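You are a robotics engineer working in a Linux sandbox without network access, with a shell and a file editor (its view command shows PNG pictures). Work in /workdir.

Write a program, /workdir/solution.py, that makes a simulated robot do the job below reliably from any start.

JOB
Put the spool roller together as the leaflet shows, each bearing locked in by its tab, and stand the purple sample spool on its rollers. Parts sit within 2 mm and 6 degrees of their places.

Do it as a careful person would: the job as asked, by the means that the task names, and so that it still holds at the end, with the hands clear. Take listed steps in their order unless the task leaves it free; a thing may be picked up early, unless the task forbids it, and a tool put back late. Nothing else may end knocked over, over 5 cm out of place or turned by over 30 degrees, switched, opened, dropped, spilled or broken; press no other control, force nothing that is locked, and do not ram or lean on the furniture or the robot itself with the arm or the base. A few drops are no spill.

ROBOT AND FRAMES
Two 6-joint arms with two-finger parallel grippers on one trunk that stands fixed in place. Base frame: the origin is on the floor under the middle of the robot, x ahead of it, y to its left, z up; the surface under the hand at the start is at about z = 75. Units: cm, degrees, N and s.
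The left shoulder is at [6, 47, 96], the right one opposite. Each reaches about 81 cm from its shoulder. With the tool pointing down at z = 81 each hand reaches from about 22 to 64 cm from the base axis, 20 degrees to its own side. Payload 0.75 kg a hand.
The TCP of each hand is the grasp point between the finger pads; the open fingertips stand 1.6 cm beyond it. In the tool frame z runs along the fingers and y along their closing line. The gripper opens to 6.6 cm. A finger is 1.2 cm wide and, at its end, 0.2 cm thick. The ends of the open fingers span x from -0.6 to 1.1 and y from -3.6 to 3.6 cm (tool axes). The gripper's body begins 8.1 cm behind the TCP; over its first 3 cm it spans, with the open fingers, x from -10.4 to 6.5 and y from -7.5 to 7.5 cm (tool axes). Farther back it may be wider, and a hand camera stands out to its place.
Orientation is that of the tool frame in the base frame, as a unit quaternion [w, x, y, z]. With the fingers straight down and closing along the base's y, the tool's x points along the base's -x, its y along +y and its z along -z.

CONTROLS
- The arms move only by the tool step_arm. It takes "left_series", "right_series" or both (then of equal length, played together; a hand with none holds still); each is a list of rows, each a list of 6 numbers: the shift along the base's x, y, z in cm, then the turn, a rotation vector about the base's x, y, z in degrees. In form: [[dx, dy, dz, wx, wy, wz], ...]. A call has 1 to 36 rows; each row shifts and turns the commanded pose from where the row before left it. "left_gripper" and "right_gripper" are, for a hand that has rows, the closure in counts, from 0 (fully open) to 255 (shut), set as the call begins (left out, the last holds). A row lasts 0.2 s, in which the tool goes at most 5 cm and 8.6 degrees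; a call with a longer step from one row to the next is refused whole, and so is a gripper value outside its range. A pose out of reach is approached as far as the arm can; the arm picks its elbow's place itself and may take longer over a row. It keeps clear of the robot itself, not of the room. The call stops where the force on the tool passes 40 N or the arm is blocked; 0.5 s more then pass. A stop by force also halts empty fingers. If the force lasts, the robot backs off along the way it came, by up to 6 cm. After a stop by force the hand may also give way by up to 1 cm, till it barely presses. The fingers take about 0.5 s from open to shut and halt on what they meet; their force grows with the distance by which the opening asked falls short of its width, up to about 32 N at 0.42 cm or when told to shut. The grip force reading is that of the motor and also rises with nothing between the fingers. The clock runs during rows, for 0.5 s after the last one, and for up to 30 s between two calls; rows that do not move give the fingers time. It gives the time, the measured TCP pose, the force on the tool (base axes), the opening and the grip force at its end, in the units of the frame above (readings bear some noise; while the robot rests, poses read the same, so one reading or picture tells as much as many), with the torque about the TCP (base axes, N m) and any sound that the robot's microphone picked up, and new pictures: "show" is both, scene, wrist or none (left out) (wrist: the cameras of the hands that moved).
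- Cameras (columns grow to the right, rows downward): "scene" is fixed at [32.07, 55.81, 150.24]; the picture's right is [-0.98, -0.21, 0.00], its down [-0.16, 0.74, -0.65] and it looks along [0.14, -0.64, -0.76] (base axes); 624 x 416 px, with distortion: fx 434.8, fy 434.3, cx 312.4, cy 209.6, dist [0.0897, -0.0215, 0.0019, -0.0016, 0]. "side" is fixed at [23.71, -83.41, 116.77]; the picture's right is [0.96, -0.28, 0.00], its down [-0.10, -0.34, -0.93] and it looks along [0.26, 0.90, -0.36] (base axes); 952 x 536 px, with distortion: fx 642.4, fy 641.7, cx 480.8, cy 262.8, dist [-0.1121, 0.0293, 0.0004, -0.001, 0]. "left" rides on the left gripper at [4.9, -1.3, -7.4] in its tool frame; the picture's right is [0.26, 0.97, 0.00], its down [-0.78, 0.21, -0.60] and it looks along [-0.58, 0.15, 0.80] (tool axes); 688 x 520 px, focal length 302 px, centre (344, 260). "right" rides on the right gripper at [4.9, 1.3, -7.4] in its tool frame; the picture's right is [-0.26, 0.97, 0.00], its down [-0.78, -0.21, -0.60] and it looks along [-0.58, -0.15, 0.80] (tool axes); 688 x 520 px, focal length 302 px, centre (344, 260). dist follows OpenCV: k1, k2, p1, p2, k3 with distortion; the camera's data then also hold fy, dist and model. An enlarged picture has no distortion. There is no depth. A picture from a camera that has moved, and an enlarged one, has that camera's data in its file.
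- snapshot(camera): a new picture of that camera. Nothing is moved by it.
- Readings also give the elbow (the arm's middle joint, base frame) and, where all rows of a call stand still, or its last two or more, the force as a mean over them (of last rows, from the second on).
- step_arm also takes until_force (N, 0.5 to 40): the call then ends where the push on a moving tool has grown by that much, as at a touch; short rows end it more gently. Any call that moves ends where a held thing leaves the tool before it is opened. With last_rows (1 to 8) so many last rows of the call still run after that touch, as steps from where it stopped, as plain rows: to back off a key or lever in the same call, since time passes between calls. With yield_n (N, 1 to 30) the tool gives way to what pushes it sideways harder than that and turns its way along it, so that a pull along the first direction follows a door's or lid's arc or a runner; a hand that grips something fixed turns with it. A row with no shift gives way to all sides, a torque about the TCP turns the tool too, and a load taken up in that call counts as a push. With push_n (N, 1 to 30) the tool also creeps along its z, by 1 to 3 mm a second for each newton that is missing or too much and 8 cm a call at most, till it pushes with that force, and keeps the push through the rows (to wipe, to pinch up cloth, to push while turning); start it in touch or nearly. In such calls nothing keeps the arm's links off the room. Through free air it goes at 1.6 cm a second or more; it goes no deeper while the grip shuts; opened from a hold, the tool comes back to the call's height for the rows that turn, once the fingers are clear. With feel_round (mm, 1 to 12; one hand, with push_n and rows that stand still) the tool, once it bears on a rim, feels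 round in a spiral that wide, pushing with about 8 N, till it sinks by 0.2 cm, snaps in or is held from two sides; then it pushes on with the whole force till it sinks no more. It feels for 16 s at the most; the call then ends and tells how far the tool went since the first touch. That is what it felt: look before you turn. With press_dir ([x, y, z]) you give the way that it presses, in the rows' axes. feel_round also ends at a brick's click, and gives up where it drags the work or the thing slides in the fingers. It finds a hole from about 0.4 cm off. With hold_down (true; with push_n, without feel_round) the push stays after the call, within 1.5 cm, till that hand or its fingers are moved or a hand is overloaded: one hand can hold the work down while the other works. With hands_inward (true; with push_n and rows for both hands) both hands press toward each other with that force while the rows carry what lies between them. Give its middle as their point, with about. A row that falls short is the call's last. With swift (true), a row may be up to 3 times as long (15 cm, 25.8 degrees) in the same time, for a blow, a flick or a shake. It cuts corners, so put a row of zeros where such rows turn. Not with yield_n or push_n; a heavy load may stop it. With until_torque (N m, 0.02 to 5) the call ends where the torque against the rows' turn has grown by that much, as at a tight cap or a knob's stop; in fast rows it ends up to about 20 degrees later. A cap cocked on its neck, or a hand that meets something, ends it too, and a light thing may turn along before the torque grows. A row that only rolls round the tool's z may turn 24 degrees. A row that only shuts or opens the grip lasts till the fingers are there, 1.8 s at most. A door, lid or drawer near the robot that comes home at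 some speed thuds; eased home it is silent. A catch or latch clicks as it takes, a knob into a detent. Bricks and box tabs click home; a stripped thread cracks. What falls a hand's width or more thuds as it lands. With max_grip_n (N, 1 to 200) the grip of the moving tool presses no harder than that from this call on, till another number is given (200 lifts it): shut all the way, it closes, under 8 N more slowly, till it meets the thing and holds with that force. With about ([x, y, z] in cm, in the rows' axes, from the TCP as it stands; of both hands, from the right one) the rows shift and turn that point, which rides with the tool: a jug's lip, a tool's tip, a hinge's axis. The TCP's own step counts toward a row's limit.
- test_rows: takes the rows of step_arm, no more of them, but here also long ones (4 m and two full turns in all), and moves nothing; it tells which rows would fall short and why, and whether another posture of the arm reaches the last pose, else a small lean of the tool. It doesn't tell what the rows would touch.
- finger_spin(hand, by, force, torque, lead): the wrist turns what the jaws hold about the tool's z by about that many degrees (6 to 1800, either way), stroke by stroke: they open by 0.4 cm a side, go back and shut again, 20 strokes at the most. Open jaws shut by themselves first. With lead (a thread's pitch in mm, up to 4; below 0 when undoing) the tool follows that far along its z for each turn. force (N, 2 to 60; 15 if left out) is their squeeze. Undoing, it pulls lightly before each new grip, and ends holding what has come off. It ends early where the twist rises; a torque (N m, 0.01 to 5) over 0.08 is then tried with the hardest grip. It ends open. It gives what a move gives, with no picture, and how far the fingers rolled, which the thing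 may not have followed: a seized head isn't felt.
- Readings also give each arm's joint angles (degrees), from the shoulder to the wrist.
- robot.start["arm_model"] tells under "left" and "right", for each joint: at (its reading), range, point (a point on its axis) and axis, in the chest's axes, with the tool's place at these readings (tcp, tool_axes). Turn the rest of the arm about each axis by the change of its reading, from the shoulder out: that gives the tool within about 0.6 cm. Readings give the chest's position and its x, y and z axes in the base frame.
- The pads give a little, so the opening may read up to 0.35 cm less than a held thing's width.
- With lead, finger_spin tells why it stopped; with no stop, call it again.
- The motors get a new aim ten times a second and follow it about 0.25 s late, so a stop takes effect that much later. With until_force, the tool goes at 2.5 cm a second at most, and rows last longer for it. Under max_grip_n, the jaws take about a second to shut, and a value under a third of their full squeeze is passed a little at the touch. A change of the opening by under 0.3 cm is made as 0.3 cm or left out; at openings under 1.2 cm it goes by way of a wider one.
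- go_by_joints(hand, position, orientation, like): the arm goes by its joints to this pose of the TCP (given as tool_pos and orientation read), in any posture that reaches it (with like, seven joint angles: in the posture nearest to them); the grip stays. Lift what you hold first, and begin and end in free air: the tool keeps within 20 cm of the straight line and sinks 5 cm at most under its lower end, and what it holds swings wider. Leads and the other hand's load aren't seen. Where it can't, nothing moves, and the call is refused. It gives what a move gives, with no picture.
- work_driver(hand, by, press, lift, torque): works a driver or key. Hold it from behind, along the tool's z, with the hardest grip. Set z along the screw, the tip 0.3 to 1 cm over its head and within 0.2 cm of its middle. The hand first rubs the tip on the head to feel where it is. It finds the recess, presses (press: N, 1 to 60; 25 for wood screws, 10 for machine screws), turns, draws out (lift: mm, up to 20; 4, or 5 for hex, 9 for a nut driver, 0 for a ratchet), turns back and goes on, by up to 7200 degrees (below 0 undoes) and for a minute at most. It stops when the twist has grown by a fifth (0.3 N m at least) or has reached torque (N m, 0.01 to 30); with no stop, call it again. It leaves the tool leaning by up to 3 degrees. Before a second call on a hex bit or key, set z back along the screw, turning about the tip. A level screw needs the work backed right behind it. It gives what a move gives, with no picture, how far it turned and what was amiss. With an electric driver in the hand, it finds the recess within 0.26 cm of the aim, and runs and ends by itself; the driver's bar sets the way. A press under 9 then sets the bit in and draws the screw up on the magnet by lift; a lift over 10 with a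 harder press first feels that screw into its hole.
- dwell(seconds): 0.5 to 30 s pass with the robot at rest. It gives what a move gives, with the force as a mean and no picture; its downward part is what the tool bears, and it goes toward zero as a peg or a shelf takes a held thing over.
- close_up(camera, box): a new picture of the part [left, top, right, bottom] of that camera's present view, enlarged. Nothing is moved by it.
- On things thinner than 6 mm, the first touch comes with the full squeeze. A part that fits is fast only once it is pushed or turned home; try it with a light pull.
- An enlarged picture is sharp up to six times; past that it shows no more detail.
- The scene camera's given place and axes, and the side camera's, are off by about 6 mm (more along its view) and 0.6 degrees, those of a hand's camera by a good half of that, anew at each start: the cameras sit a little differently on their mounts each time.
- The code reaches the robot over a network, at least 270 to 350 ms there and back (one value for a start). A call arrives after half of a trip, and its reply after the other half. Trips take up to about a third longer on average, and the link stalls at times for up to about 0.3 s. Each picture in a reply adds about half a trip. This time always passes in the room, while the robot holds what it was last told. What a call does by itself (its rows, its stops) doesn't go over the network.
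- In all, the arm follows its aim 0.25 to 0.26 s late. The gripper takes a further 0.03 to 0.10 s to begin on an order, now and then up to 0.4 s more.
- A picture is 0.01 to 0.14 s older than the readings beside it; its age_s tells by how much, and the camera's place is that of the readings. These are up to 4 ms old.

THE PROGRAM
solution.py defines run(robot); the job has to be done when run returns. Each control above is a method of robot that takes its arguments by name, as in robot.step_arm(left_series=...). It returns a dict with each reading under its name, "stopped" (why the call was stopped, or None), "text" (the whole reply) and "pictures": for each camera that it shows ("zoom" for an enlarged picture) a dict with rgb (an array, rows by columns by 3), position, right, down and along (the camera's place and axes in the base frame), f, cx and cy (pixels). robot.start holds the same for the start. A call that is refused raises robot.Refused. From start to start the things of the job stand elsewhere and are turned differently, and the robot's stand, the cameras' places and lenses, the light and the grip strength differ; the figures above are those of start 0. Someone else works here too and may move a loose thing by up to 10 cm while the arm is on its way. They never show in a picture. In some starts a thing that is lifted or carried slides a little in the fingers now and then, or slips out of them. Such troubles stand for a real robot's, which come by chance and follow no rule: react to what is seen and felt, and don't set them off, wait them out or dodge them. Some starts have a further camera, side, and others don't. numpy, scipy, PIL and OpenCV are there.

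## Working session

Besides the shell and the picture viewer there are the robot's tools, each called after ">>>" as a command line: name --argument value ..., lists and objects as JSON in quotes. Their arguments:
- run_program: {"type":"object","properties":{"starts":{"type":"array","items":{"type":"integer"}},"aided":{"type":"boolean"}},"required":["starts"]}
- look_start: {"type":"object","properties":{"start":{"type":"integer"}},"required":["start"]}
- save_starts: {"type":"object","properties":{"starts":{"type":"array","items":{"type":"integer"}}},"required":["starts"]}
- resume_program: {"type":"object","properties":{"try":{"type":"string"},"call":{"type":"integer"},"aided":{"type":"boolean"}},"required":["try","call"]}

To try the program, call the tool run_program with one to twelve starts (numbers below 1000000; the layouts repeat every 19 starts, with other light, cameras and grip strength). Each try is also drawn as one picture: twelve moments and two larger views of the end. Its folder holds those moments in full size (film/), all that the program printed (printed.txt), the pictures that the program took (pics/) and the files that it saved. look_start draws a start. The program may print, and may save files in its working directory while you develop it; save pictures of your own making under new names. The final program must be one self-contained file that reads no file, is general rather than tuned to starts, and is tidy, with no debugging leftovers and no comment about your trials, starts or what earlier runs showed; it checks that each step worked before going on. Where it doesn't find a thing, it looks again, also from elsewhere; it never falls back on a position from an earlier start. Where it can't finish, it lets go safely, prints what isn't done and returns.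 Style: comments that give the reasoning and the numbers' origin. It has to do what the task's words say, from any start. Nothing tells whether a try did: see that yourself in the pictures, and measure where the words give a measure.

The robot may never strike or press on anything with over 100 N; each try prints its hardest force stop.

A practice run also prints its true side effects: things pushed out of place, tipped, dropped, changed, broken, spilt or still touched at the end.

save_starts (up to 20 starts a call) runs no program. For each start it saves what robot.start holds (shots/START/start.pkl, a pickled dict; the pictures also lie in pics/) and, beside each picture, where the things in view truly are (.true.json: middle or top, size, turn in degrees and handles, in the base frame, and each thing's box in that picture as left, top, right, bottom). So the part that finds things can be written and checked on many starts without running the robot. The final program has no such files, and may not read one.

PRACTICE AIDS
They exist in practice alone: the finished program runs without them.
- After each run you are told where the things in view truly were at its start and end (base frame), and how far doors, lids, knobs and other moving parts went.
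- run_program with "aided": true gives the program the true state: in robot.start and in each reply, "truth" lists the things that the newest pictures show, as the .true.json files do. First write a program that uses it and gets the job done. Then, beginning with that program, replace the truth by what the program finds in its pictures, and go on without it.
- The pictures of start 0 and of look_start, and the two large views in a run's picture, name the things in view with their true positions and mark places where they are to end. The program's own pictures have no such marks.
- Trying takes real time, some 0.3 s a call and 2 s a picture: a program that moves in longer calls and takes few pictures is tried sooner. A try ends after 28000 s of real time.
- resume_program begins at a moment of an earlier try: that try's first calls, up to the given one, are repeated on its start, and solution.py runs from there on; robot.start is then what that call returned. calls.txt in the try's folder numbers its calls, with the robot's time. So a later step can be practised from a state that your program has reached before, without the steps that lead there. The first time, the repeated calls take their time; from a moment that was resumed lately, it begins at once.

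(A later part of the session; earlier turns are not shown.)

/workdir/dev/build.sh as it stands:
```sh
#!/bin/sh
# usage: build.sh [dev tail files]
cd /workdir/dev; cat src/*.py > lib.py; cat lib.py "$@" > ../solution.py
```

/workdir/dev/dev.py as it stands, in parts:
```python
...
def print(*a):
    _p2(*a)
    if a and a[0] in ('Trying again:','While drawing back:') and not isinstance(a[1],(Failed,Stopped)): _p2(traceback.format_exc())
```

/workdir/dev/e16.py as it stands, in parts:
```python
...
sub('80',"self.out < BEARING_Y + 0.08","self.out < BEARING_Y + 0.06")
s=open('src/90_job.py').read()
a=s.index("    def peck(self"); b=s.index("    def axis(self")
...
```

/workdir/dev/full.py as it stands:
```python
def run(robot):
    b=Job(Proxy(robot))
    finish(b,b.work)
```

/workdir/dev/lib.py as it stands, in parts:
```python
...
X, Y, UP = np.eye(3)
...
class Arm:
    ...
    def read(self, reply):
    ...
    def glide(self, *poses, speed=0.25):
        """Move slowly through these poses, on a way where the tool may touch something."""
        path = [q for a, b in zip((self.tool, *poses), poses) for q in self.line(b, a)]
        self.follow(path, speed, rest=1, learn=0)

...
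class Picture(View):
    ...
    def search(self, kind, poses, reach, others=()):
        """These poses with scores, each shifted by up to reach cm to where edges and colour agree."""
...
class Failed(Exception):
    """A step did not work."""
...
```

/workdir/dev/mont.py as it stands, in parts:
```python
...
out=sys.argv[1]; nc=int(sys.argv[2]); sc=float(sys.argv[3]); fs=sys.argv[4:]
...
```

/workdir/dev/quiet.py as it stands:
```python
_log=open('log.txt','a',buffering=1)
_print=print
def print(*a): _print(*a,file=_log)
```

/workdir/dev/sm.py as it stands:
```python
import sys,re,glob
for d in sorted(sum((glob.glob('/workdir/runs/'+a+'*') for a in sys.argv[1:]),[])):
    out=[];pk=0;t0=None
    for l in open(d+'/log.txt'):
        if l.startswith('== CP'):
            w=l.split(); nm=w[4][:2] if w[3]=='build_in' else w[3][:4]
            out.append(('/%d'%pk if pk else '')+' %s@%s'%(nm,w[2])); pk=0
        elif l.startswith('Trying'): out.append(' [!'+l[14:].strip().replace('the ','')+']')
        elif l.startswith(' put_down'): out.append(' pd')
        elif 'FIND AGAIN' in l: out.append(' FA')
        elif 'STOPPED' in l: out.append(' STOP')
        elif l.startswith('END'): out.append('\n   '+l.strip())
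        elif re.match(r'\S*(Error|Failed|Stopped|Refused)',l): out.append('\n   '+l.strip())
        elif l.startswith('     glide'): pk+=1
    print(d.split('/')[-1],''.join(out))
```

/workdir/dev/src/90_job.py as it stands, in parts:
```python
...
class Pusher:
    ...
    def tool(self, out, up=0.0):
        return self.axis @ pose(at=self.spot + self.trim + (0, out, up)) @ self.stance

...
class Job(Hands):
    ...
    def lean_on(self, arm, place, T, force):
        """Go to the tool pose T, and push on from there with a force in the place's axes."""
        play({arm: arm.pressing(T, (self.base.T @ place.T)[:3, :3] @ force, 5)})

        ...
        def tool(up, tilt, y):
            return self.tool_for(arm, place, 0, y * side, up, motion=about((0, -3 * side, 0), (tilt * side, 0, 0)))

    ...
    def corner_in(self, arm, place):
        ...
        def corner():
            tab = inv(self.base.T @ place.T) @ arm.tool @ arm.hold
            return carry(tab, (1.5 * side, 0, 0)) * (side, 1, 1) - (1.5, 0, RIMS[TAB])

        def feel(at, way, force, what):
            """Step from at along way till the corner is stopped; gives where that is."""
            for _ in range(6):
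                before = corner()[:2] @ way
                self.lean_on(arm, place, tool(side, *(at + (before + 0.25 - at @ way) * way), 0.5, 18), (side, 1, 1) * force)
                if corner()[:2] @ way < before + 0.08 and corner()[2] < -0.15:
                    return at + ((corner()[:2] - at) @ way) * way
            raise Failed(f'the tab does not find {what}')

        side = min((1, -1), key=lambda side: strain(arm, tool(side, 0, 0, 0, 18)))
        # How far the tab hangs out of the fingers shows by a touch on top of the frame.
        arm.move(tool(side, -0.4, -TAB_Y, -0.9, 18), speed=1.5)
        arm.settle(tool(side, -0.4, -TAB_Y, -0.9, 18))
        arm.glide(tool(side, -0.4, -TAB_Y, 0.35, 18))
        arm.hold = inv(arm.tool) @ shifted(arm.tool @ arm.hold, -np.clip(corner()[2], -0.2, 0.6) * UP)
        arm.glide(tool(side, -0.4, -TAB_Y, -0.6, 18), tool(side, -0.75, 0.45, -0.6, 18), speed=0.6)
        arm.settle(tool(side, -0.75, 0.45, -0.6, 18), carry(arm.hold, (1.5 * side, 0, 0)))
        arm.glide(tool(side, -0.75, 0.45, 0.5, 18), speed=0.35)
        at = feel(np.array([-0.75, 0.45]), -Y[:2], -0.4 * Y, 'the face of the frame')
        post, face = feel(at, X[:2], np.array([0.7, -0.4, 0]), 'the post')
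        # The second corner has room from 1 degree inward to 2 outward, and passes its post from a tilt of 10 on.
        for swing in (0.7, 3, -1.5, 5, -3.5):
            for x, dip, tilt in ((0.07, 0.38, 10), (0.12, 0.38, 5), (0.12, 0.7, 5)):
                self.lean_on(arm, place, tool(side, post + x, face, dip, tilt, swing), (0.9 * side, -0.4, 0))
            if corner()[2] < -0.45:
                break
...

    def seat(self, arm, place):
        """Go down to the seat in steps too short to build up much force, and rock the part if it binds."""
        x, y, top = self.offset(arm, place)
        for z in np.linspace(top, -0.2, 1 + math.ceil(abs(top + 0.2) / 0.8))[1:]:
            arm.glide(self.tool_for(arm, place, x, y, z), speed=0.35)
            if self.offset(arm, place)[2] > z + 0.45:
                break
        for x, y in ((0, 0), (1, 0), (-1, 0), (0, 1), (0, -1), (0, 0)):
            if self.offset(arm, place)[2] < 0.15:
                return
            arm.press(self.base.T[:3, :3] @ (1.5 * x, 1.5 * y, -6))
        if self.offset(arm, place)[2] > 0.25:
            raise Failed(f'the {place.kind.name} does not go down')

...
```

```bash
cd /workdir/runs; python3 - <<'EOF'
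import re,glob,numpy as np,collections
np.set_printoptions(precision=2,suppress=True)
S=collections.defaultdict(list);Z=collections.defaultdict(list)
vec=lambda l:[float(v) for v in re.search(r'\[(.*?)\]',l).group(1).split()]
for d in sorted(glob.glob('02[0-2]_*')):
    L=open(d+'/log.txt').read().split('\n'); ln=None;kind=None;last=None
    for i,l in enumerate(L):
        if l.startswith('== CP') and 'build_in' in l: kind=l.split()[4]
        if l.startswith('  hold'): ln=int(re.search(r'lean (\d+)',l).group(1))
        if l.startswith('     glide') or l.startswith('     press'): last=vec(l)
        if l.startswith('  sits') and ' True ' in l:
            k=l.split()[3]; S[k].append(vec(l))
            if last and k==kind and k!='bearing': Z[k,ln//20*20].append(last); last=None
for k,v in S.items(): print(k,len(v),np.median(v,0),np.std(v,0))
for k,v in sorted(Z.items()): print(k,len(v),np.median(v,0),np.std(v,0))
EOF
sed 's/  */ /g; s/\[ /[/g' 024_start76/log.txt | cut -c1-130 | grep -v "^ scan\|recognise" | sed -n '111,150p'
```

```text
frame 38 [ 0.   -0.03  0.03  0.14 -0.03 -0.01] [0.04 0.02 0.03 0.23 0.28 0.07]
roller 38 [ 0.01  0.01 -0.02 -0.05  0.   -0.01] [0.04 0.04 0.05 0.48 0.   0.19]
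bearing 266 [ 0.   -0.03 -0.02 -0.27  0.   -0.01] [0.02 0.67 0.02 0.36 0.   0.64]
tab 40 [ 0.01  0.01 -0.03 -0.2   0.08  0.  ] [0.03 0.05 0.05 1.13 0.55 0.21]
guide 8 [ 0.01  0.01  0.01 -0.27  0.46 -0.09] [0.04 0.06 0.1  0.96 0.34 0.44]
spool 8 [ 0.01 -0.04 -0.04  0.23  0.    0.03] [0.02 0.14 0.05 1.61 0.   0.15]
('frame', 0) 34 [-0.04  0.    0.03 -0.01 -0.02  0.01] [0.17 0.13 0.05 0.21 0.19 0.12]
('frame', 20) 4 [-0.14  0.21  0.02 -0.08 -0.12  0.1 ] [0.06 0.09 0.02 0.06 0.21 0.16]
('guide', 0) 7 [ 0.01  0.06 -0.04  0.05  0.    0.05] [0.04 0.09 0.06 0.19 0.07 0.13]
('guide', 20) 1 [-0.12  0.19  0.03 -0.27 -0.06 -0.05] [0. 0. 0. 0. 0. 0.]
('roller', 0) 28 [-0.01  0.04 -0.01 -0.02 -0.04  0.03] [0.08 0.12 0.06 0.22 0.18 0.13]
('roller', 20) 10 [ 0.06 -0.05 -0.01 -0.   -0.04 -0.07] [0.05 0.15 0.05 0.38 0.3  0.2 ]
('spool', 0) 5 [ 0.05  0.07  0.    0.03 -0.03  0.  ] [0.07 0.14 0.04 0.16 0.07 0.14]
('spool', 20) 2 [ 0.06  0.03  0.01  0.14 -0.27 -0.04] [0.02 0.04 0.07 0.05 0.12 0.1 ]
('spool', 40) 1 [-0.23  0.03  0.05 -0.37  0.3  -0.25] [0. 0. 0. 0. 0. 0.]
('tab', 0) 26 [ 0.01 -0.08 -0.05  0.07 -0.03  0.01] [0.08 0.11 0.07 0.19 0.17 0.16]
('tab', 20) 2 [-0.02 -0.14  0.1  -0.13  0.07  0.01] [0.12 0.05 0.   0.01 0.14 0.03]
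('tab', 40) 12 [-0.03 -0.14  0.01 -0.31 -0.05  0.05] [0.14 0.13 0.09 0.38 0.3  0.18]
 lean 842 [0.16 -0.05 2.16 0.05 -17.85 0.09] F [-6. -2.3 2.1]
 lean 843 [-0.07 -0.16 2.18 -0.13 -17.75 -0.07] F [-6.2 -2.5 1.9]
 lean 844 [-0.18 -0.23 2.23 -0. -18.1 0.3 ] F [-6.8 -3.5 2.9]
 lean 845 [-0.36 -0.27 2.24 -0.11 -18.07 0.19] F [-7.6 -2.1 3. ]
 lean 846 [-0.4 -0.28 2.24 -0.12 -18.13 0.41] F [-7.1 -4. 2.2]
 lean 847 [-0.53 -0.09 1.97 0.01 -10.1 0.67] F [3.8 1.9 -2.9]
 lean 848 [-0.53 -0.11 1.82 0.36 -5.22 0.44] F [3.9 1.9 -1.3]
 lean 849 [-0.45 -0.09 1.51 0.11 -4.86 0.9 ] F [-2.4 0.1 1.9]
 lean 850 [-0.28 -0.14 1.35 0.25 -0.38 0.81] F [1. -0.4 1.1]
 seat 850
 glide 851 [-0.09 -0.19 0.54 0.33 0.03 0.41] F [-1.4 -0.1 2.8]
 glide 852 [-0.19 -0.19 0.03 0.2 0.41 0.76] F [-4.9 -3.8 4.7]
 assembly 857 right True [0.29 0.01 -0.01 -0.28 -0.22 0.89] z 75.00 whole 0.81 sp 0.06 sh 0.93 vw 0.58 col 0.97 p024_asm
 sits 858 right tab True [0.06 -0.13 -0.12 -0.64 -1. 0.91] sp 0.00 sh 0.84 vw 0.63 col 0.87 p025_sits
== CP 858 build_in guide t 1706 cpu 16 pics 28
 look guide False [47.82 30.97 77.68] [0. 0. 0. 0. 0. 0.] sp 0.00 sh 0.67 vw 0.88 col 1.00 p026_look_guide
 FIND AGAIN guide [47.82 30.97 77.68]
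 look guide True [48.15 30.76 77.71] [-0.02 -0.08 0.01 -0.02 0.03 -0.24] sp 0.01 sh 0.92 vw 0.83 col 1.00 p028_look_guide
 look guide True [48.14 30.84 77.7 ] [-0.02 0.08 -0.01 -0.01 0.01 -0.18] sp 0.00 sh 0.94 vw 0.84 col 1.00 p029_look_guide
 take 872 left guide cost 1.8 w 1.00 gap 1.90 lean 0 [48.14 30.84 77.7 ]
 last look 1.00 p030_lastlook
 took gap 0.97 miss [0. 0.08 -0.05 0.2 -0. 0. ]
 hold 883 True [-0.03 0.06 -0.03 -0.91 -0.82 0.17] raw [-0.01 0.06 -0.08 -0.91 -0.83 0.17] lean 1 sp 0.00 sh 0.88 vw 0.85 col 0.93
 assembly 885 left True [-0.14 0.05 -0.01 0.58 0.47 0.56] z 75.00 whole 0.80 sp 0.93 sh 0.87 vw 0.26 col 0.73 p032_asm
 peck 886
 glide 888 [0.18 0.07 1.2 0.06 0.05 -0.02] F [0.7 -0.7 1.6]
 glide 890 [0.08 -0.04 1.49 -0.11 0.06 0.15] F [3.1 -4.2 -1.7]
 glide 891 [0.06 -0.11 0.94 -0.46 -0.23 0.1 ] F [1.6 -0.1 6.7]
 press 892 [-0.04 0.02 0.71 -0.22 -0.15 0.26] F [1.5 -2.9 2. ]
 hold 894 True [0.01 -0.01 -0. 0.15 -0.02 0.04] raw [0.02 -0.01 -0.02 0.15 -0.02 0.04] lean 2 sp 0.00 sh 0.84 vw 0.85 col 0.95 p03
 assembly 896 left True [-0.07 0.01 -0. -0.13 -0.12 -0.93] z 74.99 whole 0.89 sp 0.76 sh 0.93 vw 0.36 col 1.00 p034_asm
 glide 899 [0.06 -0.27 1.46 -0.75 -0.44 0.02] F [-1.4 2.9 0.5]
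 glide 901 [-0.23 0.23 1.13 -0.17 -0.05 -0.01] F [1.2 -0.4 0.7]
 glide 903 [-0.01 -0.13 1.35 -0.42 -0.29 0.02] F [-2.7 3.5 0.3]
 glide 905 [-0.17 0.17 1.17 -0. -0.07 -0.24] F [-0.2 -0.3 -0.2]
 glide 907 [-0.04 0.01 0.98 0.02 0.25 -0.13] F [-0.9 0.6 0.6]
 glide 908 [0.03 -0.05 0.53 -0.01 -0.06 0.01] F [-0.1 -0.7 1.6]
 seat 908
 glide 909 [-0.04 0. 0.02 0.16 0.1 -0. ] F [0.2 -0.4 4.1]
 assembly 915 left True [0.01 -0.06 -0. 0.03 -0.01 0.37] z 74.99 whole 0.84 sp 0.74 sh 0.93 vw 0.41 col 1.00 p035_asm
```

```bash
cd /workdir/dev; cat > x.py <<'EOF'
s=open('src/90_job.py').read()
a=s.index('        def feel(at, way'); b=s.index('        side = min((1, -1), key=lambda side: strain')
s=s[:a]+s[b:]
a=s.index("        arm.glide(tool(side, -0.75, 0.45, 0.5, 18)"); b=s.index('    def seat(self')
new='''        arm.glide(tool(side, -0.75, 0.45, 0.55, 18), speed=0.35)
        # The frame sways in its slot, by up to 4 mm at the top, before it stops the blade.
        face = 0.3
        for _ in range(5):
            self.lean_on(arm, place, tool(side, -0.75, face - 0.18, 0.55, 18), -0.4 * Y)
            before, face = face, corner()[1]
            if face > before - 0.08:
                break
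        if not -0.75 < face < 0.35 or corner()[2] > -0.25:
            raise Failed('the tab does not find the face of the frame')
        # 1 N holds the blade to its post; twice that would push the base along.
        hug = np.array([0.9 * side, -0.4, 0])
        self.lean_on(arm, place, tool(side, -0.15, face, 0.55, 18), hug)
        # The second corner clears its post from a tilt of 10 degrees on, if swung from 1 degree in to 2 out.
        for swing in (0.7, 3, -1.5, 5):
            for x, dip, tilt in ((-0.08, 0.42, 10), (-0.03, 0.42, 5), (-0.03, 0.85, 3.5)):
                self.lean_on(arm, place, tool(side, x, face, dip, tilt, swing), hug)
            if corner()[2] < -0.42:
                break
        else:
            raise Failed('the tab does not go in')
        self.lean_on(arm, place, tool(side, 0, face + 0.05, 1.1, 0, swing / 2), -UP)
        self.seat(arm, place)
        if corner()[1] > face + 0.5:
            raise Failed('the tab is not between its rails')

'''
open('src/90_job.py','w').write(s[:a]+new+s[b:])
EOF
python3 x.py; ./build.sh dbg.py quiet.py dev.py full.py; python3 lint.py; cd ../runs;  python3 ../dev/mont.py /tmp/m.png 3 0.8 024_start76/p026_look_guide.jpg 024_start76/p027*.jpg 024_start76/p028*.jpg
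```

```text
undefined set()
attrs set()
unused ['run'] []
```

View /tmp/m.png

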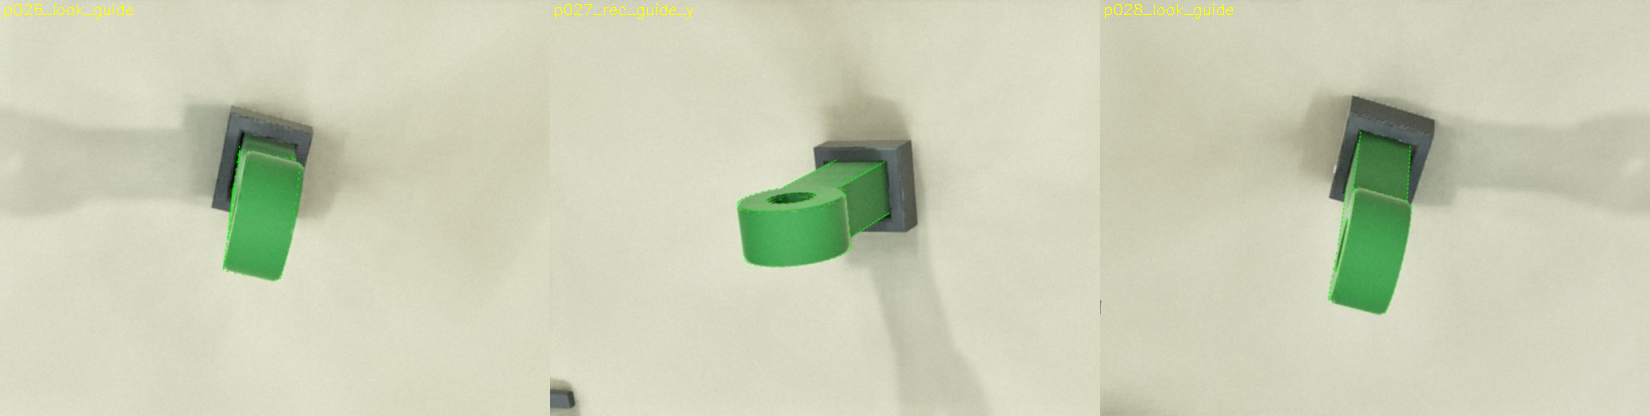

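>>> run_program --starts '[88,89,90,91,92,93,94,95,96,97,98,99]'

```text
start 88: the program ran to its end; ended at 1692 s after 758 calls; force stops 0; side effects: none; picture: runs/025_start88/film.png
truly, at the start (base frame, cm): roller base middle [35.7, -11.0, 75.7], turned -100.0 degrees; side frame middle [30.8, 4.5, 77.9], turned 91.0 degrees; roller middle [36.8, 13.0, 76.7], turned -89.0 degrees; small bearing middle [25.7, 9.8, 76.5], turned -89.0 degrees; locking tab middle [25.1, 14.6, 77.2], turned -89.0 degrees; small bearing middle [30.7, 9.9, 76.5], turned -89.0 degrees; locking tab middle [30.6, 14.7, 77.2], turned -89.0 degrees; side frame middle [33.1, -25.0, 77.9], turned -93.0 degrees; roller middle [38.9, -33.6, 76.7], turned -93.0 degrees; small bearing middle [27.8, -30.1, 76.5], turned -93.0 degrees; locking tab middle [27.0, -39.7, 75.9], turned 107.0 degrees; small bearing middle [33.0, -37.1, 76.5], turned -137.0 degrees; locking tab middle [35.0, -40.9, 75.9], turned 115.0 degrees; filament guide middle [30.4, 24.9, 77.7], turned -89.0 degrees; sample spool middle [32.2, -46.2, 82.0], turned -93.0 degrees; roller tray middle [30.5, 16.9, 75.6], turned -89.0 degrees
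truly, at the end (base frame, cm): roller base middle [33.2, -8.9, 75.7], turned -91.0 degrees; side frame middle [33.1, -13.2, 77.9], turned -91.0 degrees; roller middle [36.3, -8.9, 78.8], turned -91.0 degrees; small bearing middle [36.2, -12.8, 78.8], turned -91.0 degrees; locking tab middle [36.3, -4.5, 80.0], turned 89.0 degrees; small bearing middle [30.3, -5.0, 78.8], turned 89.0 degrees; locking tab middle [30.3, -4.4, 80.0], turned -91.0 degrees; side frame middle [33.3, -4.6, 77.9], turned 89.0 degrees; roller middle [30.2, -8.8, 78.8], turned 89.0 degrees; small bearing middle [30.1, -12.7, 78.8], turned 89.0 degrees; locking tab middle [30.1, -13.2, 80.0], turned 89.0 degrees; small bearing middle [36.3, -5.1, 78.8], turned 89.0 degrees; locking tab middle [36.1, -13.3, 80.0], turned 89.0 degrees; filament guide middle [27.6, -8.8, 77.7], turned -91.0 degrees; sample spool middle [33.2, -8.6, 85.5], turned -91.0 degrees; spool tray middle [32.5, -37.3, 75.6], turned -93.0 degrees
truly, parts that move: insert press knob slides from 0 (shut) to 75 (open) mm: -0 at the start, -0 to -0 on the way, -0 at the end; brass insert slides from 0 (shut) to 3 (open) mm: 0 at the start, 0 to 0 on the way, 0 at the end

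start 89: the program ran to its end; ended at 1815 s after 853 calls; force stops 0; side effects: none; picture: runs/025_start89/film.png
truly, at the start (base frame, cm): roller base middle [51.1, 0.0, 75.7], turned -95.0 degrees; side frame middle [47.4, 14.3, 77.9], turned 89.0 degrees; roller middle [53.8, 22.5, 76.7], turned -91.0 degrees; small bearing middle [42.5, 19.7, 76.5], turned -91.0 degrees; locking tab middle [42.1, 24.5, 77.2], turned -91.0 degrees; small bearing middle [47.5, 19.6, 76.5], turned -91.0 degrees; locking tab middle [47.6, 24.4, 77.2], turned -91.0 degrees; side frame middle [47.5, -14.4, 77.9], turned -91.0 degrees; roller middle [51.6, -27.9, 76.7], turned 134.0 degrees; small bearing middle [42.4, -19.7, 76.5], turned -91.0 degrees; locking tab middle [41.9, -24.5, 77.2], turned -91.0 degrees; small bearing middle [48.6, -17.6, 76.5], turned -81.0 degrees; locking tab middle [44.6, -30.2, 75.9], turned -178.0 degrees; filament guide middle [47.8, 34.6, 77.7], turned -91.0 degrees; sample spool middle [47.2, -38.9, 82.0], turned 88.0 degrees; spool tray middle [47.3, -26.7, 75.6], turned -91.0 degrees
truly, at the end (base frame, cm): roller base middle [44.1, 0.0, 75.7], turned -89.0 degrees; side frame middle [44.0, 4.3, 77.9], turned 91.0 degrees; roller middle [47.1, 0.1, 78.8], turned -89.0 degrees; small bearing middle [47.0, 3.9, 78.8], turned -89.0 degrees; locking tab middle [47.0, 4.4, 80.0], turned -89.0 degrees; small bearing middle [41.0, 3.8, 78.8], turned -89.0 degrees; locking tab middle [41.0, 4.3, 80.0], turned -89.0 degrees; side frame middle [44.2, -4.3, 77.9], turned -89.0 degrees; roller middle [41.0, -0.1, 78.8], turned -89.0 degrees; small bearing middle [47.2, -3.8, 78.8], turned -89.0 degrees; locking tab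 middle [41.2, -4.5, 80.0], turned -89.0 degrees; small bearing middle [41.1, -4.0, 78.8], turned 91.0 degrees; locking tab middle [47.2, -4.3, 80.0], turned 91.0 degrees; filament guide middle [38.4, -0.2, 77.7], turned -89.0 degrees; sample spool middle [44.0, 0.2, 85.6], turned 91.0 degrees; spool tray middle [47.2, -26.7, 75.6], turned -91.0 degrees

start 90: the program ran to its end; ended at 1618 s after 768 calls; force stops 0; side effects: none; picture: runs/025_start90/film.png
truly, at the start (base frame, cm): roller base middle [47.7, -10.5, 75.7], turned -87.0 degrees; side frame middle [46.3, 6.7, 77.9], turned 85.0 degrees; roller middle [53.2, 14.4, 76.7], turned -95.0 degrees; small bearing middle [41.8, 12.5, 76.5], turned -95.0 degrees; locking tab middle [41.7, 17.3, 77.2], turned -95.0 degrees; small bearing middle [46.7, 12.0, 76.5], turned -95.0 degrees; locking tab middle [47.2, 16.8, 77.2], turned -95.0 degrees; side frame middle [47.0, -23.4, 77.9], turned -89.0 degrees; roller middle [53.0, -34.2, 76.7], turned 84.0 degrees; small bearing middle [42.1, -28.8, 76.5], turned -89.0 degrees; locking tab middle [41.7, -33.6, 77.2], turned -89.0 degrees; small bearing middle [47.1, -28.7, 76.5], turned -89.0 degrees; locking tab middle [47.8, -39.5, 75.9], turned -109.0 degrees; filament guide middle [48.2, 27.0, 77.7], turned -95.0 degrees; sample spool middle [47.5, -44.5, 82.0], turned -89.0 degrees; spool tray middle [47.2, -35.7, 75.6], turned -89.0 degrees
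truly, at the end (base frame, cm): roller base middle [42.3, -6.8, 75.7], turned -90.0 degrees; side frame middle [42.3, -2.5, 77.9], turned 90.0 degrees; roller middle [45.4, -6.8, 78.8], turned -90.0 degrees; small bearing middle [39.3, -3.0, 78.8], turned -90.0 degrees; locking tab middle [39.3, -2.4, 80.0], turned -90.0 degrees; small bearing middle [45.3, -2.9, 78.8], turned -90.0 degrees; locking tab middle [45.3, -2.4, 80.0], turned -90.0 degrees; side frame middle [42.3, -11.1, 77.9], turned -90.0 degrees; roller middle [39.3, -6.8, 78.8], turned -90.0 degrees; small bearing middle [45.3, -10.6, 78.8], turned 90.0 degrees; locking tab middle [39.4, -11.2, 80.0], turned -90.0 degrees; small bearing middle [39.3, -10.6, 78.8], turned 90.0 degrees; locking tab middle [45.3, -11.2, 80.0], turned 90.0 degrees; filament guide middle [36.7, -6.8, 77.7], turned -89.0 degrees; sample spool middle [42.3, -6.7, 85.5], turned -90.0 degrees; spool tray middle [47.0, -35.7, 75.6], turned -88.0 degrees

start 91: the program ran to its end; ended at 1937 s after 882 calls; force stops 0; side effects: none; picture: runs/025_start91/film.png
truly, at the start (base frame, cm): roller base middle [42.5, -10.0, 75.7], turned -90.0 degrees; side frame middle [35.5, 3.7, 77.9], turned 83.0 degrees; roller middle [42.6, 11.3, 76.7], turned -97.0 degrees; small bearing middle [31.1, 9.6, 76.5], turned -97.0 degrees; locking tab middle [31.2, 14.4, 77.2], turned -97.0 degrees; small bearing middle [36.1, 9.0, 76.5], turned -97.0 degrees; locking tab middle [36.7, 13.8, 77.2], turned -97.0 degrees; side frame middle [36.1, -23.8, 77.9], turned -87.0 degrees; roller middle [42.7, -31.8, 76.7], turned -87.0 degrees; small bearing middle [31.4, -29.4, 76.5], turned -87.0 degrees; locking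 tab middle [31.1, -34.2, 77.2], turned -87.0 degrees; small bearing middle [39.0, -30.0, 76.5], turned 118.0 degrees; locking tab middle [39.1, -36.4, 75.9], turned 150.0 degrees; filament guide middle [37.8, 23.9, 77.7], turned -97.0 degrees; sample spool middle [37.3, -44.9, 82.0], turned -87.0 degrees; spool tray middle [36.8, -36.1, 75.6], turned -87.0 degrees
truly, at the end (base frame, cm): roller base middle [33.9, -8.9, 75.7], turned -88.0 degrees; side frame middle [34.0, -13.2, 77.9], turned -88.0 degrees; roller middle [36.9, -8.7, 78.8], turned -88.0 degrees; small bearing middle [31.3, 9.5, 76.5], turned -96.0 degrees; locking tab middle [31.3, 14.3, 77.2], turned -96.0 degrees; small bearing middle [30.7, -5.2, 78.8], turned -88.0 degrees; locking tab middle [36.8, 13.7, 77.2], turned -96.0 degrees; side frame middle [33.7, -4.6, 77.9], turned 92.0 degrees; roller middle [30.8, -9.0, 78.8], turned 92.0 degrees; small bearing middle [31.0, -12.8, 78.8], turned 92.0 degrees; locking tab middle [30.9, -34.2, 77.2], turned -87.0 degrees; small bearing middle [31.0, -13.5, 78.8], turned 92.0 degrees; locking tab middle [39.0, -36.4, 75.9], turned 150.0 degrees; filament guide middle [37.9, 23.8, 77.7], turned -96.0 degrees; sample spool middle [37.0, -44.9, 82.0], turned -87.0 degrees; spool tray middle [36.6, -36.1, 75.6], turned -87.0 degrees
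truly, parts that move: brass insert slides from 0 (shut) to 3 (open) mm: 0 at the start, 0 to 0 on the way, 0 at the end

start 92: the program ran to its end; ended at 1729 s after 794 calls; force stops 0; side effects: none; picture: runs/025_start92/film.png
truly, at the start (base frame, cm): roller base middle [55.9, -4.4, 75.7], turned -86.0 degrees; side frame middle [48.3, 9.0, 77.9], turned 95.0 degrees; roller middle [53.8, 17.9, 76.7], turned -85.0 degrees; small bearing middle [42.9, 13.9, 76.5], turned -85.0 degrees; locking tab middle [42.0, 18.6, 77.2], turned -85.0 degrees; small bearing middle [47.9, 14.3, 76.5], turned -85.0 degrees; locking tab middle [47.5, 19.1, 77.2], turned -85.0 degrees; side frame middle [47.3, -19.0, 77.9], turned -89.0 degrees; roller middle [53.7, -27.3, 76.7], turned -89.0 degrees; small bearing middle [42.4, -24.5, 76.5], turned -89.0 degrees; locking tab middle [42.0, -29.3, 77.2], turned -89.0 degrees; small bearing middle [47.4, -24.4, 76.5], turned -89.0 degrees; locking tab middle [45.1, -33.9, 75.9], turned 97.0 degrees; filament guide middle [46.6, 29.3, 77.7], turned -85.0 degrees; sample spool middle [47.8, -40.2, 82.0], turned -89.0 degrees; roller tray middle [47.3, 21.3, 75.6], turned -85.0 degrees
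truly, at the end (base frame, cm): roller base middle [44.1, -3.4, 75.7], turned -91.0 degrees; side frame middle [44.1, 0.9, 77.9], turned 89.0 degrees; roller middle [47.1, -3.4, 78.8], turned -91.0 degrees; small bearing middle [41.1, 0.5, 78.8], turned -91.0 degrees; locking tab middle [47.1, 1.0, 80.0], turned -91.0 degrees; small bearing middle [47.1, 0.5, 78.8], turned -91.0 degrees; locking tab middle [41.1, 1.1, 80.0], turned -91.0 degrees; side frame middle [44.0, -7.7, 77.9], turned -91.0 degrees; roller middle [41.0, -3.4, 78.8], turned 89.0 degrees; small bearing middle [47.1, -7.2, 78.8], turned 89.0 degrees; locking tab middle [41.0, -7.7, 80.0], turned -91.0 degrees; small bearing middle [41.0, -7.1, 78.8], turned 89.0 degrees; locking tab middle [47.0, -7.8, 80.0], turned 89.0 degrees; filament guide middle [38.5, -3.3, 77.7], turned -91.0 degrees; sample spool middle [44.1, -3.4, 85.5], turned 90.0 degrees; spool tray middle [47.8, -31.4, 75.6], turned -90.0 degrees

start 93: the program ran to its end; ended at 1527 s after 617 calls; force stops 0; side effects: none; picture: runs/025_start93/film.png
truly, at the start (base frame, cm): roller base middle [35.5, -9.6, 75.7], turned -169.0 degrees; side frame middle [37.3, 5.9, 77.9], turned 96.0 degrees; roller middle [42.6, 14.8, 76.7], turned -84.0 degrees; small bearing middle [31.7, 10.6, 76.5], turned -84.0 degrees; locking tab middle [30.7, 15.3, 77.2], turned -84.0 degrees; small bearing middle [36.7, 11.2, 76.5], turned -84.0 degrees; locking tab middle [36.2, 15.9, 77.2], turned -84.0 degrees; side frame middle [38.2, -25.1, 77.9], turned -91.0 degrees; roller middle [44.2, -33.5, 76.7], turned -91.0 degrees; small bearing middle [33.1, -30.3, 76.5], turned -91.0 degrees; locking tab middle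 [32.5, -35.1, 77.2], turned -91.0 degrees; small bearing middle [37.4, -33.6, 76.5], turned 167.0 degrees; locking tab middle [38.0, -35.2, 77.2], turned -91.0 degrees; filament guide middle [35.1, 26.1, 77.7], turned -84.0 degrees; sample spool middle [37.8, -46.2, 82.0], turned -91.0 degrees; roller tray middle [36.0, 18.1, 75.6], turned -84.0 degrees
truly, at the end (base frame, cm): roller base middle [33.9, -7.3, 75.7], turned -88.0 degrees; side frame middle [33.8, -3.0, 77.9], turned 92.0 degrees; roller middle [37.0, -7.1, 78.8], turned 92.0 degrees; small bearing middle [31.1, -11.2, 78.8], turned -88.0 degrees; locking tab middle [30.7, 15.4, 77.2], turned -84.0 degrees; small bearing middle [30.9, -3.5, 78.8], turned 92.0 degrees; locking tab middle [36.1, 15.9, 77.2], turned -84.0 degrees; side frame middle [34.1, -11.6, 77.9], turned -88.0 degrees; roller middle [31.0, -7.3, 78.8], turned 92.0 degrees; small bearing middle [37.1, -12.4, 78.8], turned -89.0 degrees; locking tab middle [32.2, -35.1, 77.2], turned -91.0 degrees; small bearing middle [37.3, -33.6, 76.5], turned 167.0 degrees; locking tab middle [37.7, -35.2, 77.2], turned -91.0 degrees; filament guide middle [35.0, 26.1, 77.7], turned -84.0 degrees; sample spool middle [37.7, -46.2, 82.0], turned -91.0 degrees; spool tray middle [37.7, -37.4, 75.6], turned -91.0 degrees

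start 94: the program ran to its end; ended at 1652 s after 749 calls; force stops 0; side effects: none; picture: runs/025_start94/film.png
truly, at the start (base frame, cm): roller base middle [39.0, 0.0, 75.7], turned -92.0 degrees; side frame middle [33.0, 14.8, 77.9], turned 96.0 degrees; roller middle [38.3, 23.8, 76.7], turned -84.0 degrees; small bearing middle [27.5, 19.6, 76.5], turned -84.0 degrees; locking tab middle [26.5, 24.3, 77.2], turned -84.0 degrees; small bearing middle [32.4, 20.1, 76.5], turned -84.0 degrees; locking tab middle [31.9, 24.9, 77.2], turned -84.0 degrees; side frame middle [32.0, -14.8, 77.9], turned -89.0 degrees; roller middle [38.4, -23.0, 76.7], turned -89.0 degrees; small bearing middle [27.1, -20.2, 76.5], turned -89.0 degrees; locking tab middle [26.7, -25.0, 77.2], turned -89.0 degrees; small bearing middle [35.3, -19.4, 76.5], turned -178.0 degrees; locking tab middle [33.7, -30.3, 75.9], turned 89.0 degrees; filament guide middle [30.8, 35.0, 77.7], turned -84.0 degrees; sample spool middle [32.5, -35.9, 82.0], turned -89.0 degrees; spool tray middle [32.3, -27.1, 75.6], turned -89.0 degrees
truly, at the end (base frame, cm): roller base middle [34.3, -0.2, 75.7], turned -90.0 degrees; side frame middle [34.3, 4.1, 77.9], turned 90.0 degrees; roller middle [37.4, -0.2, 78.8], turned -90.0 degrees; small bearing middle [37.4, 3.6, 78.8], turned 90.0 degrees; locking tab middle [37.4, 4.2, 80.0], turned -90.0 degrees; small bearing middle [31.3, 3.7, 78.8], turned 90.0 degrees; locking tab middle [31.4, 4.2, 80.0], turned -90.0 degrees; side frame middle [34.3, -4.5, 77.9], turned -90.0 degrees; roller middle [31.3, -0.2, 78.8], turned 90.0 degrees; small bearing middle [37.3, -4.1, 78.8], turned 90.0 degrees; locking tab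 middle [37.3, -4.6, 80.0], turned -90.0 degrees; small bearing middle [31.3, -4.0, 78.8], turned 90.0 degrees; locking tab middle [31.3, -4.5, 80.0], turned 90.0 degrees; filament guide middle [28.7, -0.2, 77.7], turned -91.0 degrees; sample spool middle [34.3, 0.0, 85.5], turned -90.0 degrees; roller tray middle [31.8, 27.0, 75.6], turned -84.0 degrees
truly, parts that move: insert press knob slides from 0 (shut) to 75 (open) mm: -0 at the start, -0 to -0 on the way, -0 at the end

start 95: the program ran to its end; ended at 1615 s after 744 calls; force stops 0; side effects: none; picture: runs/025_start95/film.png
truly, at the start (base frame, cm): roller base middle [52.6, -4.0, 75.7], turned -78.0 degrees; side frame middle [47.2, 10.9, 77.9], turned 91.0 degrees; roller middle [53.2, 19.4, 76.7], turned -89.0 degrees; small bearing middle [42.0, 16.1, 76.5], turned -89.0 degrees; locking tab middle [41.4, 20.9, 77.2], turned -89.0 degrees; small bearing middle [47.0, 16.3, 76.5], turned -89.0 degrees; locking tab middle [46.9, 21.1, 77.2], turned -89.0 degrees; side frame middle [46.5, -18.5, 77.9], turned -93.0 degrees; roller middle [53.3, -31.1, 76.7], turned -123.0 degrees; small bearing middle [42.8, -22.0, 76.5], turned -51.0 degrees; locking tab middle [42.3, -33.4, 75.9], turned 32.0 degrees; small bearing middle [46.3, -23.8, 76.5], turned -93.0 degrees; locking tab middle [46.4, -33.1, 75.9], turned -10.0 degrees; filament guide middle [46.7, 31.3, 77.7], turned -89.0 degrees; sample spool middle [45.5, -39.6, 82.0], turned -93.0 degrees; spool tray middle [45.9, -30.8, 75.6], turned -93.0 degrees
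truly, at the end (base frame, cm): roller base middle [42.8, -2.3, 75.7], turned -91.0 degrees; side frame middle [42.9, 2.1, 77.9], turned 89.0 degrees; roller middle [45.9, -2.3, 78.8], turned -91.0 degrees; small bearing middle [46.0, 1.5, 78.8], turned -91.0 degrees; locking tab middle [46.0, 2.0, 80.0], turned -91.0 degrees; small bearing middle [39.9, 1.6, 78.8], turned -91.0 degrees; locking tab middle [39.9, 2.2, 80.0], turned -91.0 degrees; side frame middle [42.7, -6.5, 77.9], turned -91.0 degrees; roller middle [39.8, -2.1, 78.8], turned 89.0 degrees; small bearing middle [39.7, -6.0, 78.8], turned 89.0 degrees; locking tab middle [45.8, -6.7, 80.0], turned 89.0 degrees; small bearing middle [45.8, -6.1, 78.8], turned 89.0 degrees; locking tab middle [39.8, -6.5, 80.0], turned 89.0 degrees; filament guide middle [37.2, -2.1, 77.7], turned -91.0 degrees; sample spool middle [42.9, -2.2, 85.5], turned -91.0 degrees; spool tray middle [45.8, -30.8, 75.6], turned -93.0 degrees

start 96: the program ran to its end; ended at 1496 s after 713 calls; force stops 0; side effects: none; picture: runs/025_start96/film.png
truly, at the start (base frame, cm): roller base middle [55.2, 6.9, 75.7], turned 79.0 degrees; side frame middle [45.3, 22.1, 77.9], turned 88.0 degrees; roller middle [51.8, 30.2, 76.7], turned -92.0 degrees; small bearing middle [40.5, 27.6, 76.5], turned -92.0 degrees; locking tab middle [40.2, 32.4, 77.2], turned -92.0 degrees; small bearing middle [45.5, 27.4, 76.5], turned -92.0 degrees; locking tab middle [45.7, 32.2, 77.2], turned -92.0 degrees; side frame middle [46.4, -9.5, 77.9], turned -86.0 degrees; roller middle [53.1, -17.5, 76.7], turned -86.0 degrees; small bearing middle [41.7, -15.2, 76.5], turned -86.0 degrees; locking tab middle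 [41.6, -20.0, 77.2], turned -86.0 degrees; small bearing middle [45.7, -16.8, 76.5], turned 98.0 degrees; locking tab middle [48.8, -24.0, 75.9], turned -21.0 degrees; filament guide middle [46.0, 42.4, 77.7], turned -92.0 degrees; sample spool middle [47.9, -30.6, 82.0], turned -86.0 degrees; spool tray middle [47.2, -21.9, 75.6], turned -86.0 degrees
truly, at the end (base frame, cm): roller base middle [41.7, 4.8, 75.7], turned 91.0 degrees; side frame middle [41.7, 9.1, 77.9], turned 91.0 degrees; roller middle [44.8, 4.8, 78.8], turned -89.0 degrees; small bearing middle [38.7, 8.6, 78.8], turned -89.0 degrees; locking tab middle [38.7, 9.2, 80.0], turned -89.0 degrees; small bearing middle [44.7, 8.7, 78.8], turned -89.0 degrees; locking tab middle [44.7, 9.2, 80.0], turned -89.0 degrees; side frame middle [41.8, 0.5, 77.9], turned -89.0 degrees; roller middle [38.7, 4.7, 78.8], turned -89.0 degrees; small bearing middle [44.8, 1.0, 78.8], turned 91.0 degrees; locking tab middle [38.8, 0.4, 80.0], turned -89.0 degrees; small bearing middle [38.8, 1.0, 78.8], turned -89.0 degrees; locking tab middle [44.8, 0.5, 80.0], turned 91.0 degrees; filament guide middle [47.4, 4.9, 77.7], turned -90.0 degrees; sample spool middle [41.7, 4.8, 85.5], turned -89.0 degrees; roller tray middle [45.6, 34.4, 75.6], turned -92.0 degrees

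start 97: the program ran to its end; ended at 1640 s after 757 calls; force stops 0; side effects: none; picture: runs/025_start97/film.png
truly, at the start (base frame, cm): roller base middle [62.9, -7.7, 75.7], turned -74.0 degrees; side frame middle [49.7, 8.3, 77.9], turned 90.0 degrees; roller middle [55.9, 16.6, 76.7], turned -90.0 degrees; small bearing middle [44.7, 13.7, 76.5], turned -90.0 degrees; locking tab middle [44.2, 18.5, 77.2], turned -90.0 degrees; small bearing middle [49.7, 13.6, 76.5], turned -90.0 degrees; locking tab middle [49.7, 18.4, 77.2], turned -90.0 degrees; side frame middle [52.9, -23.8, 77.9], turned -93.0 degrees; roller middle [58.7, -32.4, 76.7], turned -93.0 degrees; small bearing middle [47.7, -28.9, 76.5], turned -93.0 degrees; locking tab middle [47.0, -33.7, 77.2], turned -93.0 degrees; small bearing middle [54.2, -30.9, 76.5], turned 57.0 degrees; locking tab middle [50.7, -39.4, 75.9], turned -27.0 degrees; filament guide middle [49.7, 28.6, 77.7], turned -90.0 degrees; sample spool middle [52.1, -44.9, 82.0], turned -93.0 degrees; roller tray middle [49.7, 20.6, 75.6], turned -90.0 degrees
truly, at the end (base frame, cm): roller base middle [46.5, -6.9, 75.7], turned -95.0 degrees; side frame middle [46.9, -2.6, 77.9], turned 85.0 degrees; roller middle [49.5, -7.2, 78.8], turned -95.0 degrees; small bearing middle [49.8, -3.4, 78.8], turned -95.0 degrees; locking tab middle [43.9, -2.3, 80.0], turned -95.0 degrees; small bearing middle [43.9, -2.9, 78.8], turned -95.0 degrees; locking tab middle [49.9, -2.8, 80.0], turned -95.0 degrees; side frame middle [46.1, -11.2, 77.9], turned -95.0 degrees; roller middle [43.5, -6.6, 78.8], turned 85.0 degrees; small bearing middle [43.2, -10.5, 78.8], turned 85.0 degrees; locking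 tab middle [49.1, -11.6, 80.0], turned -95.0 degrees; locking tab middle [43.1, -11.0, 80.0], turned 85.0 degrees; filament guide middle [41.0, -6.4, 77.7], turned -95.0 degrees; sample spool middle [46.5, -6.9, 85.5], turned -95.0 degrees; spool tray middle [52.4, -36.1, 75.6], turned -93.0 degrees; roller tray middle [49.5, 20.7, 75.6], turned -91.0 degrees

start 98: the program ran to its end; ended at 916 s after 413 calls; force stops 0; side effects: none; picture: runs/025_start98/film.png
truly, at the start (base frame, cm): roller base middle [36.0, -3.9, 75.7], turned -88.0 degrees; side frame middle [32.6, 10.0, 77.9], turned 94.0 degrees; roller middle [38.1, 18.7, 76.7], turned -86.0 degrees; small bearing middle [27.2, 14.9, 76.5], turned -86.0 degrees; locking tab middle [26.3, 19.7, 77.2], turned -86.0 degrees; small bearing middle [32.2, 15.3, 76.5], turned -86.0 degrees; locking tab middle [31.8, 20.1, 77.2], turned -86.0 degrees; side frame middle [31.8, -19.2, 77.9], turned -90.0 degrees; roller middle [38.3, -26.5, 76.7], turned -177.0 degrees; small bearing middle [26.8, -24.5, 76.5], turned -90.0 degrees; locking tab middle [26.3, -29.3, 77.2], turned -90.0 degrees; small bearing middle [31.0, -22.9, 76.5], turned 93.0 degrees; locking tab middle [35.0, -34.5, 75.9], turned -26.0 degrees; filament guide middle [31.1, 30.2, 77.7], turned -86.0 degrees; sample spool middle [31.9, -40.3, 82.0], turned -90.0 degrees; roller tray middle [31.7, 22.3, 75.6], turned -86.0 degrees
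truly, at the end (base frame, cm): roller base middle [36.1, -3.8, 75.7], turned -87.0 degrees; side frame middle [35.8, 0.5, 77.9], turned 93.0 degrees; roller middle [25.5, 23.8, 76.7], turned -119.0 degrees; small bearing middle [27.2, 14.9, 76.5], turned -86.0 degrees; locking tab middle [26.4, 19.7, 77.2], turned -86.0 degrees; small bearing middle [32.2, 15.3, 76.5], turned -86.0 degrees; locking tab middle [31.8, 20.1, 77.2], turned -86.0 degrees; side frame middle [36.3, -8.1, 77.9], turned -87.0 degrees; roller middle [33.1, -4.0, 78.8], turned -87.0 degrees; small bearing middle [26.8, -24.5, 76.5], turned -90.0 degrees; locking tab middle [26.3, -29.3, 77.2], turned -90.0 degrees; small bearing middle [31.0, -22.9, 76.5], turned 93.0 degrees; locking tab middle [35.0, -34.5, 75.9], turned -26.0 degrees; filament guide middle [31.1, 30.2, 77.7], turned -86.0 degrees; sample spool middle [31.9, -40.3, 82.0], turned -90.0 degrees; spool tray middle [31.8, -31.5, 75.6], turned -90.0 degrees
truly, parts that move: insert press knob slides from 0 (shut) to 75 (open) mm: -0 at the start, -0 to -0 on the way, -0 at the end

start 99: the program ran to its end; ended at 1625 s after 752 calls; force stops 0; side effects: none; picture: runs/025_start99/film.png
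truly, at the start (base frame, cm): roller base middle [45.1, -7.2, 75.7], turned 81.0 degrees; side frame middle [45.9, 6.6, 77.9], turned 93.0 degrees; roller middle [51.7, 15.3, 76.7], turned -87.0 degrees; small bearing middle [40.7, 11.7, 76.5], turned -87.0 degrees; locking tab middle [39.9, 16.5, 77.2], turned -87.0 degrees; small bearing middle [45.7, 12.0, 76.5], turned -87.0 degrees; locking tab middle [45.4, 16.8, 77.2], turned -87.0 degrees; side frame middle [48.1, -25.0, 77.9], turned -93.0 degrees; roller middle [55.9, -32.1, 76.7], turned -83.0 degrees; small bearing middle [42.8, -30.1, 76.5], turned -93.0 degrees; locking tab middle [41.5, -38.6, 75.9], turned -63.0 degrees; small bearing middle [49.7, -33.0, 76.5], turned -144.0 degrees; locking tab middle [46.3, -39.2, 75.9], turned 132.0 degrees; filament guide middle [44.9, 27.0, 77.7], turned -87.0 degrees; sample spool middle [47.0, -46.1, 82.0], turned -93.0 degrees; spool tray middle [47.4, -37.3, 75.6], turned -93.0 degrees
truly, at the end (base frame, cm): roller base middle [42.6, -7.9, 75.7], turned -90.0 degrees; side frame middle [42.5, -3.6, 77.9], turned 90.0 degrees; roller middle [45.6, -7.8, 78.8], turned -90.0 degrees; small bearing middle [45.5, -4.0, 78.8], turned -90.0 degrees; locking tab middle [45.5, -3.5, 80.0], turned -90.0 degrees; small bearing middle [39.5, -4.0, 78.8], turned -90.0 degrees; locking tab middle [39.5, -3.5, 80.0], turned -90.0 degrees; side frame middle [42.6, -12.2, 77.9], turned -90.0 degrees; roller middle [39.5, -7.8, 78.8], turned 90.0 degrees; small bearing middle [39.5, -11.7, 78.8], turned 90.0 degrees; locking tab middle [45.5, -12.2, 80.0], turned 90.0 degrees; small bearing middle [45.6, -11.7, 78.8], turned 90.0 degrees; locking tab middle [39.6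, -12.2, 80.0], turned 90.0 degrees; filament guide middle [36.9, -7.9, 77.7], turned -90.0 degrees; sample spool middle [42.5, -8.0, 85.5], turned 90.0 degrees; spool tray middle [47.3, -37.3, 75.6], turned -93.0 degrees
```

```bash
cd /workdir/dev; python3 sm.py 025
```

```text
025_start88  get_@0 plac@95 pd fr@118/3 fr@146/5 ro@178/6 ro@205/5 be@236/1 be@269/1 push@296 be@341/1 be@373 FA FA pd FA/1 push@473 ta@540/5 ta@578/5 ta@614/5 ta@656/5 gu@692/5 sp@727/3 None@757 None@757
   END t 1692 cpu 184 calls 758 pics 215 built 15
025_start89  get_@0 plac@93 pd fr@123/3 fr@149/17 ro@213/6 ro@245/6 be@278/1 be@309/1 push@337 be@376/1 be@403/1 push@435 [!a bearing does not go home] push@492 ta@535/5 ta@576 [!tab does not go down]/4 ta@622/5 ta@649/5 ta@686 pd [!tab does not go down]/4 ta@758/5 gu@787/3 sp@821/3 None@851 None@851
   END t 1814 cpu 158 calls 853 pics 205 built 15
025_start90  get_@0 plac@92 pd fr@116 [!frame is no longer there] fr@125/3 fr@154/3 ro@183/6 ro@217/6 be@251/1 be@281/1 push@314 [!a bearing does not go home] push@366 be@400/1 be@429/1 push@457 ta@512/5 ta@546/5 ta@588/5 ta@628 pd/5 gu@701/5 sp@734/5 None@767 None@767
   END t 1618 cpu 146 calls 768 pics 192 built 15
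025_start91  get_@0 plac@135 pd fr@155 STOP [!stopped in row 8 (right hand): held thing left tool; commanded pose is now measured one] FA fr@177/3 fr@203/13 ro@271/6 ro@301/6 be@335 FA [!a bearing is not to be found]/1 be@469/1 be@499/1 push@527 [!a bearing does not go home] push@582 [!a bearing does not go home] push@630 [!a bearing does not go home] push@677 [!a bearing does not go home] push@726 [!a bearing does not go home] push@776 [!a bearing does not go home] push@828 [!a bearing does not go home] push@878
   END t 1936 cpu 368 calls 882 pics 272 built 7
025_start92  get_@0 plac@95 pd STOP [!stopped in row 9 (right hand): held thing left tool; commanded pose is now measured one] FA plac@113 fr@113/4 fr@141 FA FA FA [!frame is no longer there] fr@166/5 ro@201/5 ro@239/6 be@274/1 be@302/1 push@332 be@374/1 be@403/1 push@435 ta@499/5 ta@538/5 ta@575/5 ta@617 [!tab does not go down]/4 ta@661/5 gu@688/3 sp@720/15 None@792 None@792
   END t 1728 cpu 149 calls 794 pics 195 built 15
025_start93  get_@0 plac@121 pd fr@145 [!frame is no longer there] fr@154/3 fr@182/4 ro@212/6 ro@249 [!roller does not go down]/5 ro@284/6 be@307 FA [!bearing does not sit right]/1 be@346/1 be@371/1 push@400 be@439 STOP [!stopped in row 31 (right hand): held thing left tool; commanded pose is now measured one] FA be@457/1 be@484 FA FA [!bearing is no longer there] be@518 FA [!bearing is no longer there] be@543 [!bearing is no longer there] be@555 [!bearing is no longer there] be@563 [!bearing is no longer there] be@581 FA FA [!bearing is no longer there] be@615
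   END t 1527 cpu 227 calls 617 pics 222 built 8
025_start94  get_@0 plac@120 pd fr@143/3 fr@166/3 ro@195/6 ro@228/6 be@260/1 be@290/1 push@322 be@364 STOP [!stopped in row 25 (left hand): held thing left tool; commanded pose is now measured one] FA be@384/1 be@413 pd/1 push@460 ta@525/5 ta@564/5 ta@606/5 ta@647/5 gu@684 FA/3 sp@719/3 None@747 None@747
   END t 1652 cpu 174 calls 749 pics 209 built 15
025_start95  get_@0 plac@93 pd fr@114/3 fr@147/3 ro@176/6 ro@207/7 be@243/1 be@273/1 push@305 be@347/1 be@374/1 push@405 ta@480/5 ta@519/5 ta@559 pd/5 ta@621 pd/5 gu@684/3 sp@715/3 None@743 None@743
   END t 1615 cpu 139 calls 744 pics 185 built 15
025_start96  get_@0 plac@89 [!fingers do not get round base] plac@104 pd fr@132/3 fr@161/3 ro@194/6 ro@221/6 be@254/1 be@287/1 push@323 be@365/1 be@393/1 push@425 ta@470/5 ta@507/5 ta@545/5 ta@581 pd/5 gu@649/3 sp@678/3 None@711 None@711
   END t 1496 cpu 131 calls 713 pics 184 built 15
025_start97  get_@0 plac@94 pd fr@119/3 fr@150/4 ro@182/6 ro@215 [!roller does not go down]/5 ro@249/6 be@271/1 be@304/1 push@336 be@380/1 be@414/1 push@443 ta@502/5 ta@542/5 ta@583/4 ta@627 pd/5 gu@694/5 sp@727/3 None@756 None@756
   END t 1639 cpu 138 calls 757 pics 185 built 15
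025_start98  get_@0 plac@101 fr@101/3 fr@126/3 ro@155/6 ro@187 [!roller does not go down]/5 ro@219 [!roller does not go down]/5 ro@242 [!roller does not go down] pd/5 ro@274 [!roller does not go down]/5 ro@310 [!roller does not go down]/5 ro@332 [!roller does not go down] pd/5 ro@362 [!roller does not go down]/5 ro@397 pd
   END t 916 cpu 81 calls 413 pics 110 built 4
025_start99  get_@0 plac@96 pd fr@118/3 fr@145/3 ro@175/6 ro@204/6 be@243/1 be@270/1 push@296 be@340/1 be@375/1 push@407 ta@467/5 ta@507/5 ta@548 [!tab does not go down]/5 ta@589/5 ta@614 pd/5 gu@679/3 sp@713/6 None@750 None@750
   END t 1625 cpu 138 calls 752 pics 187 built 15
```

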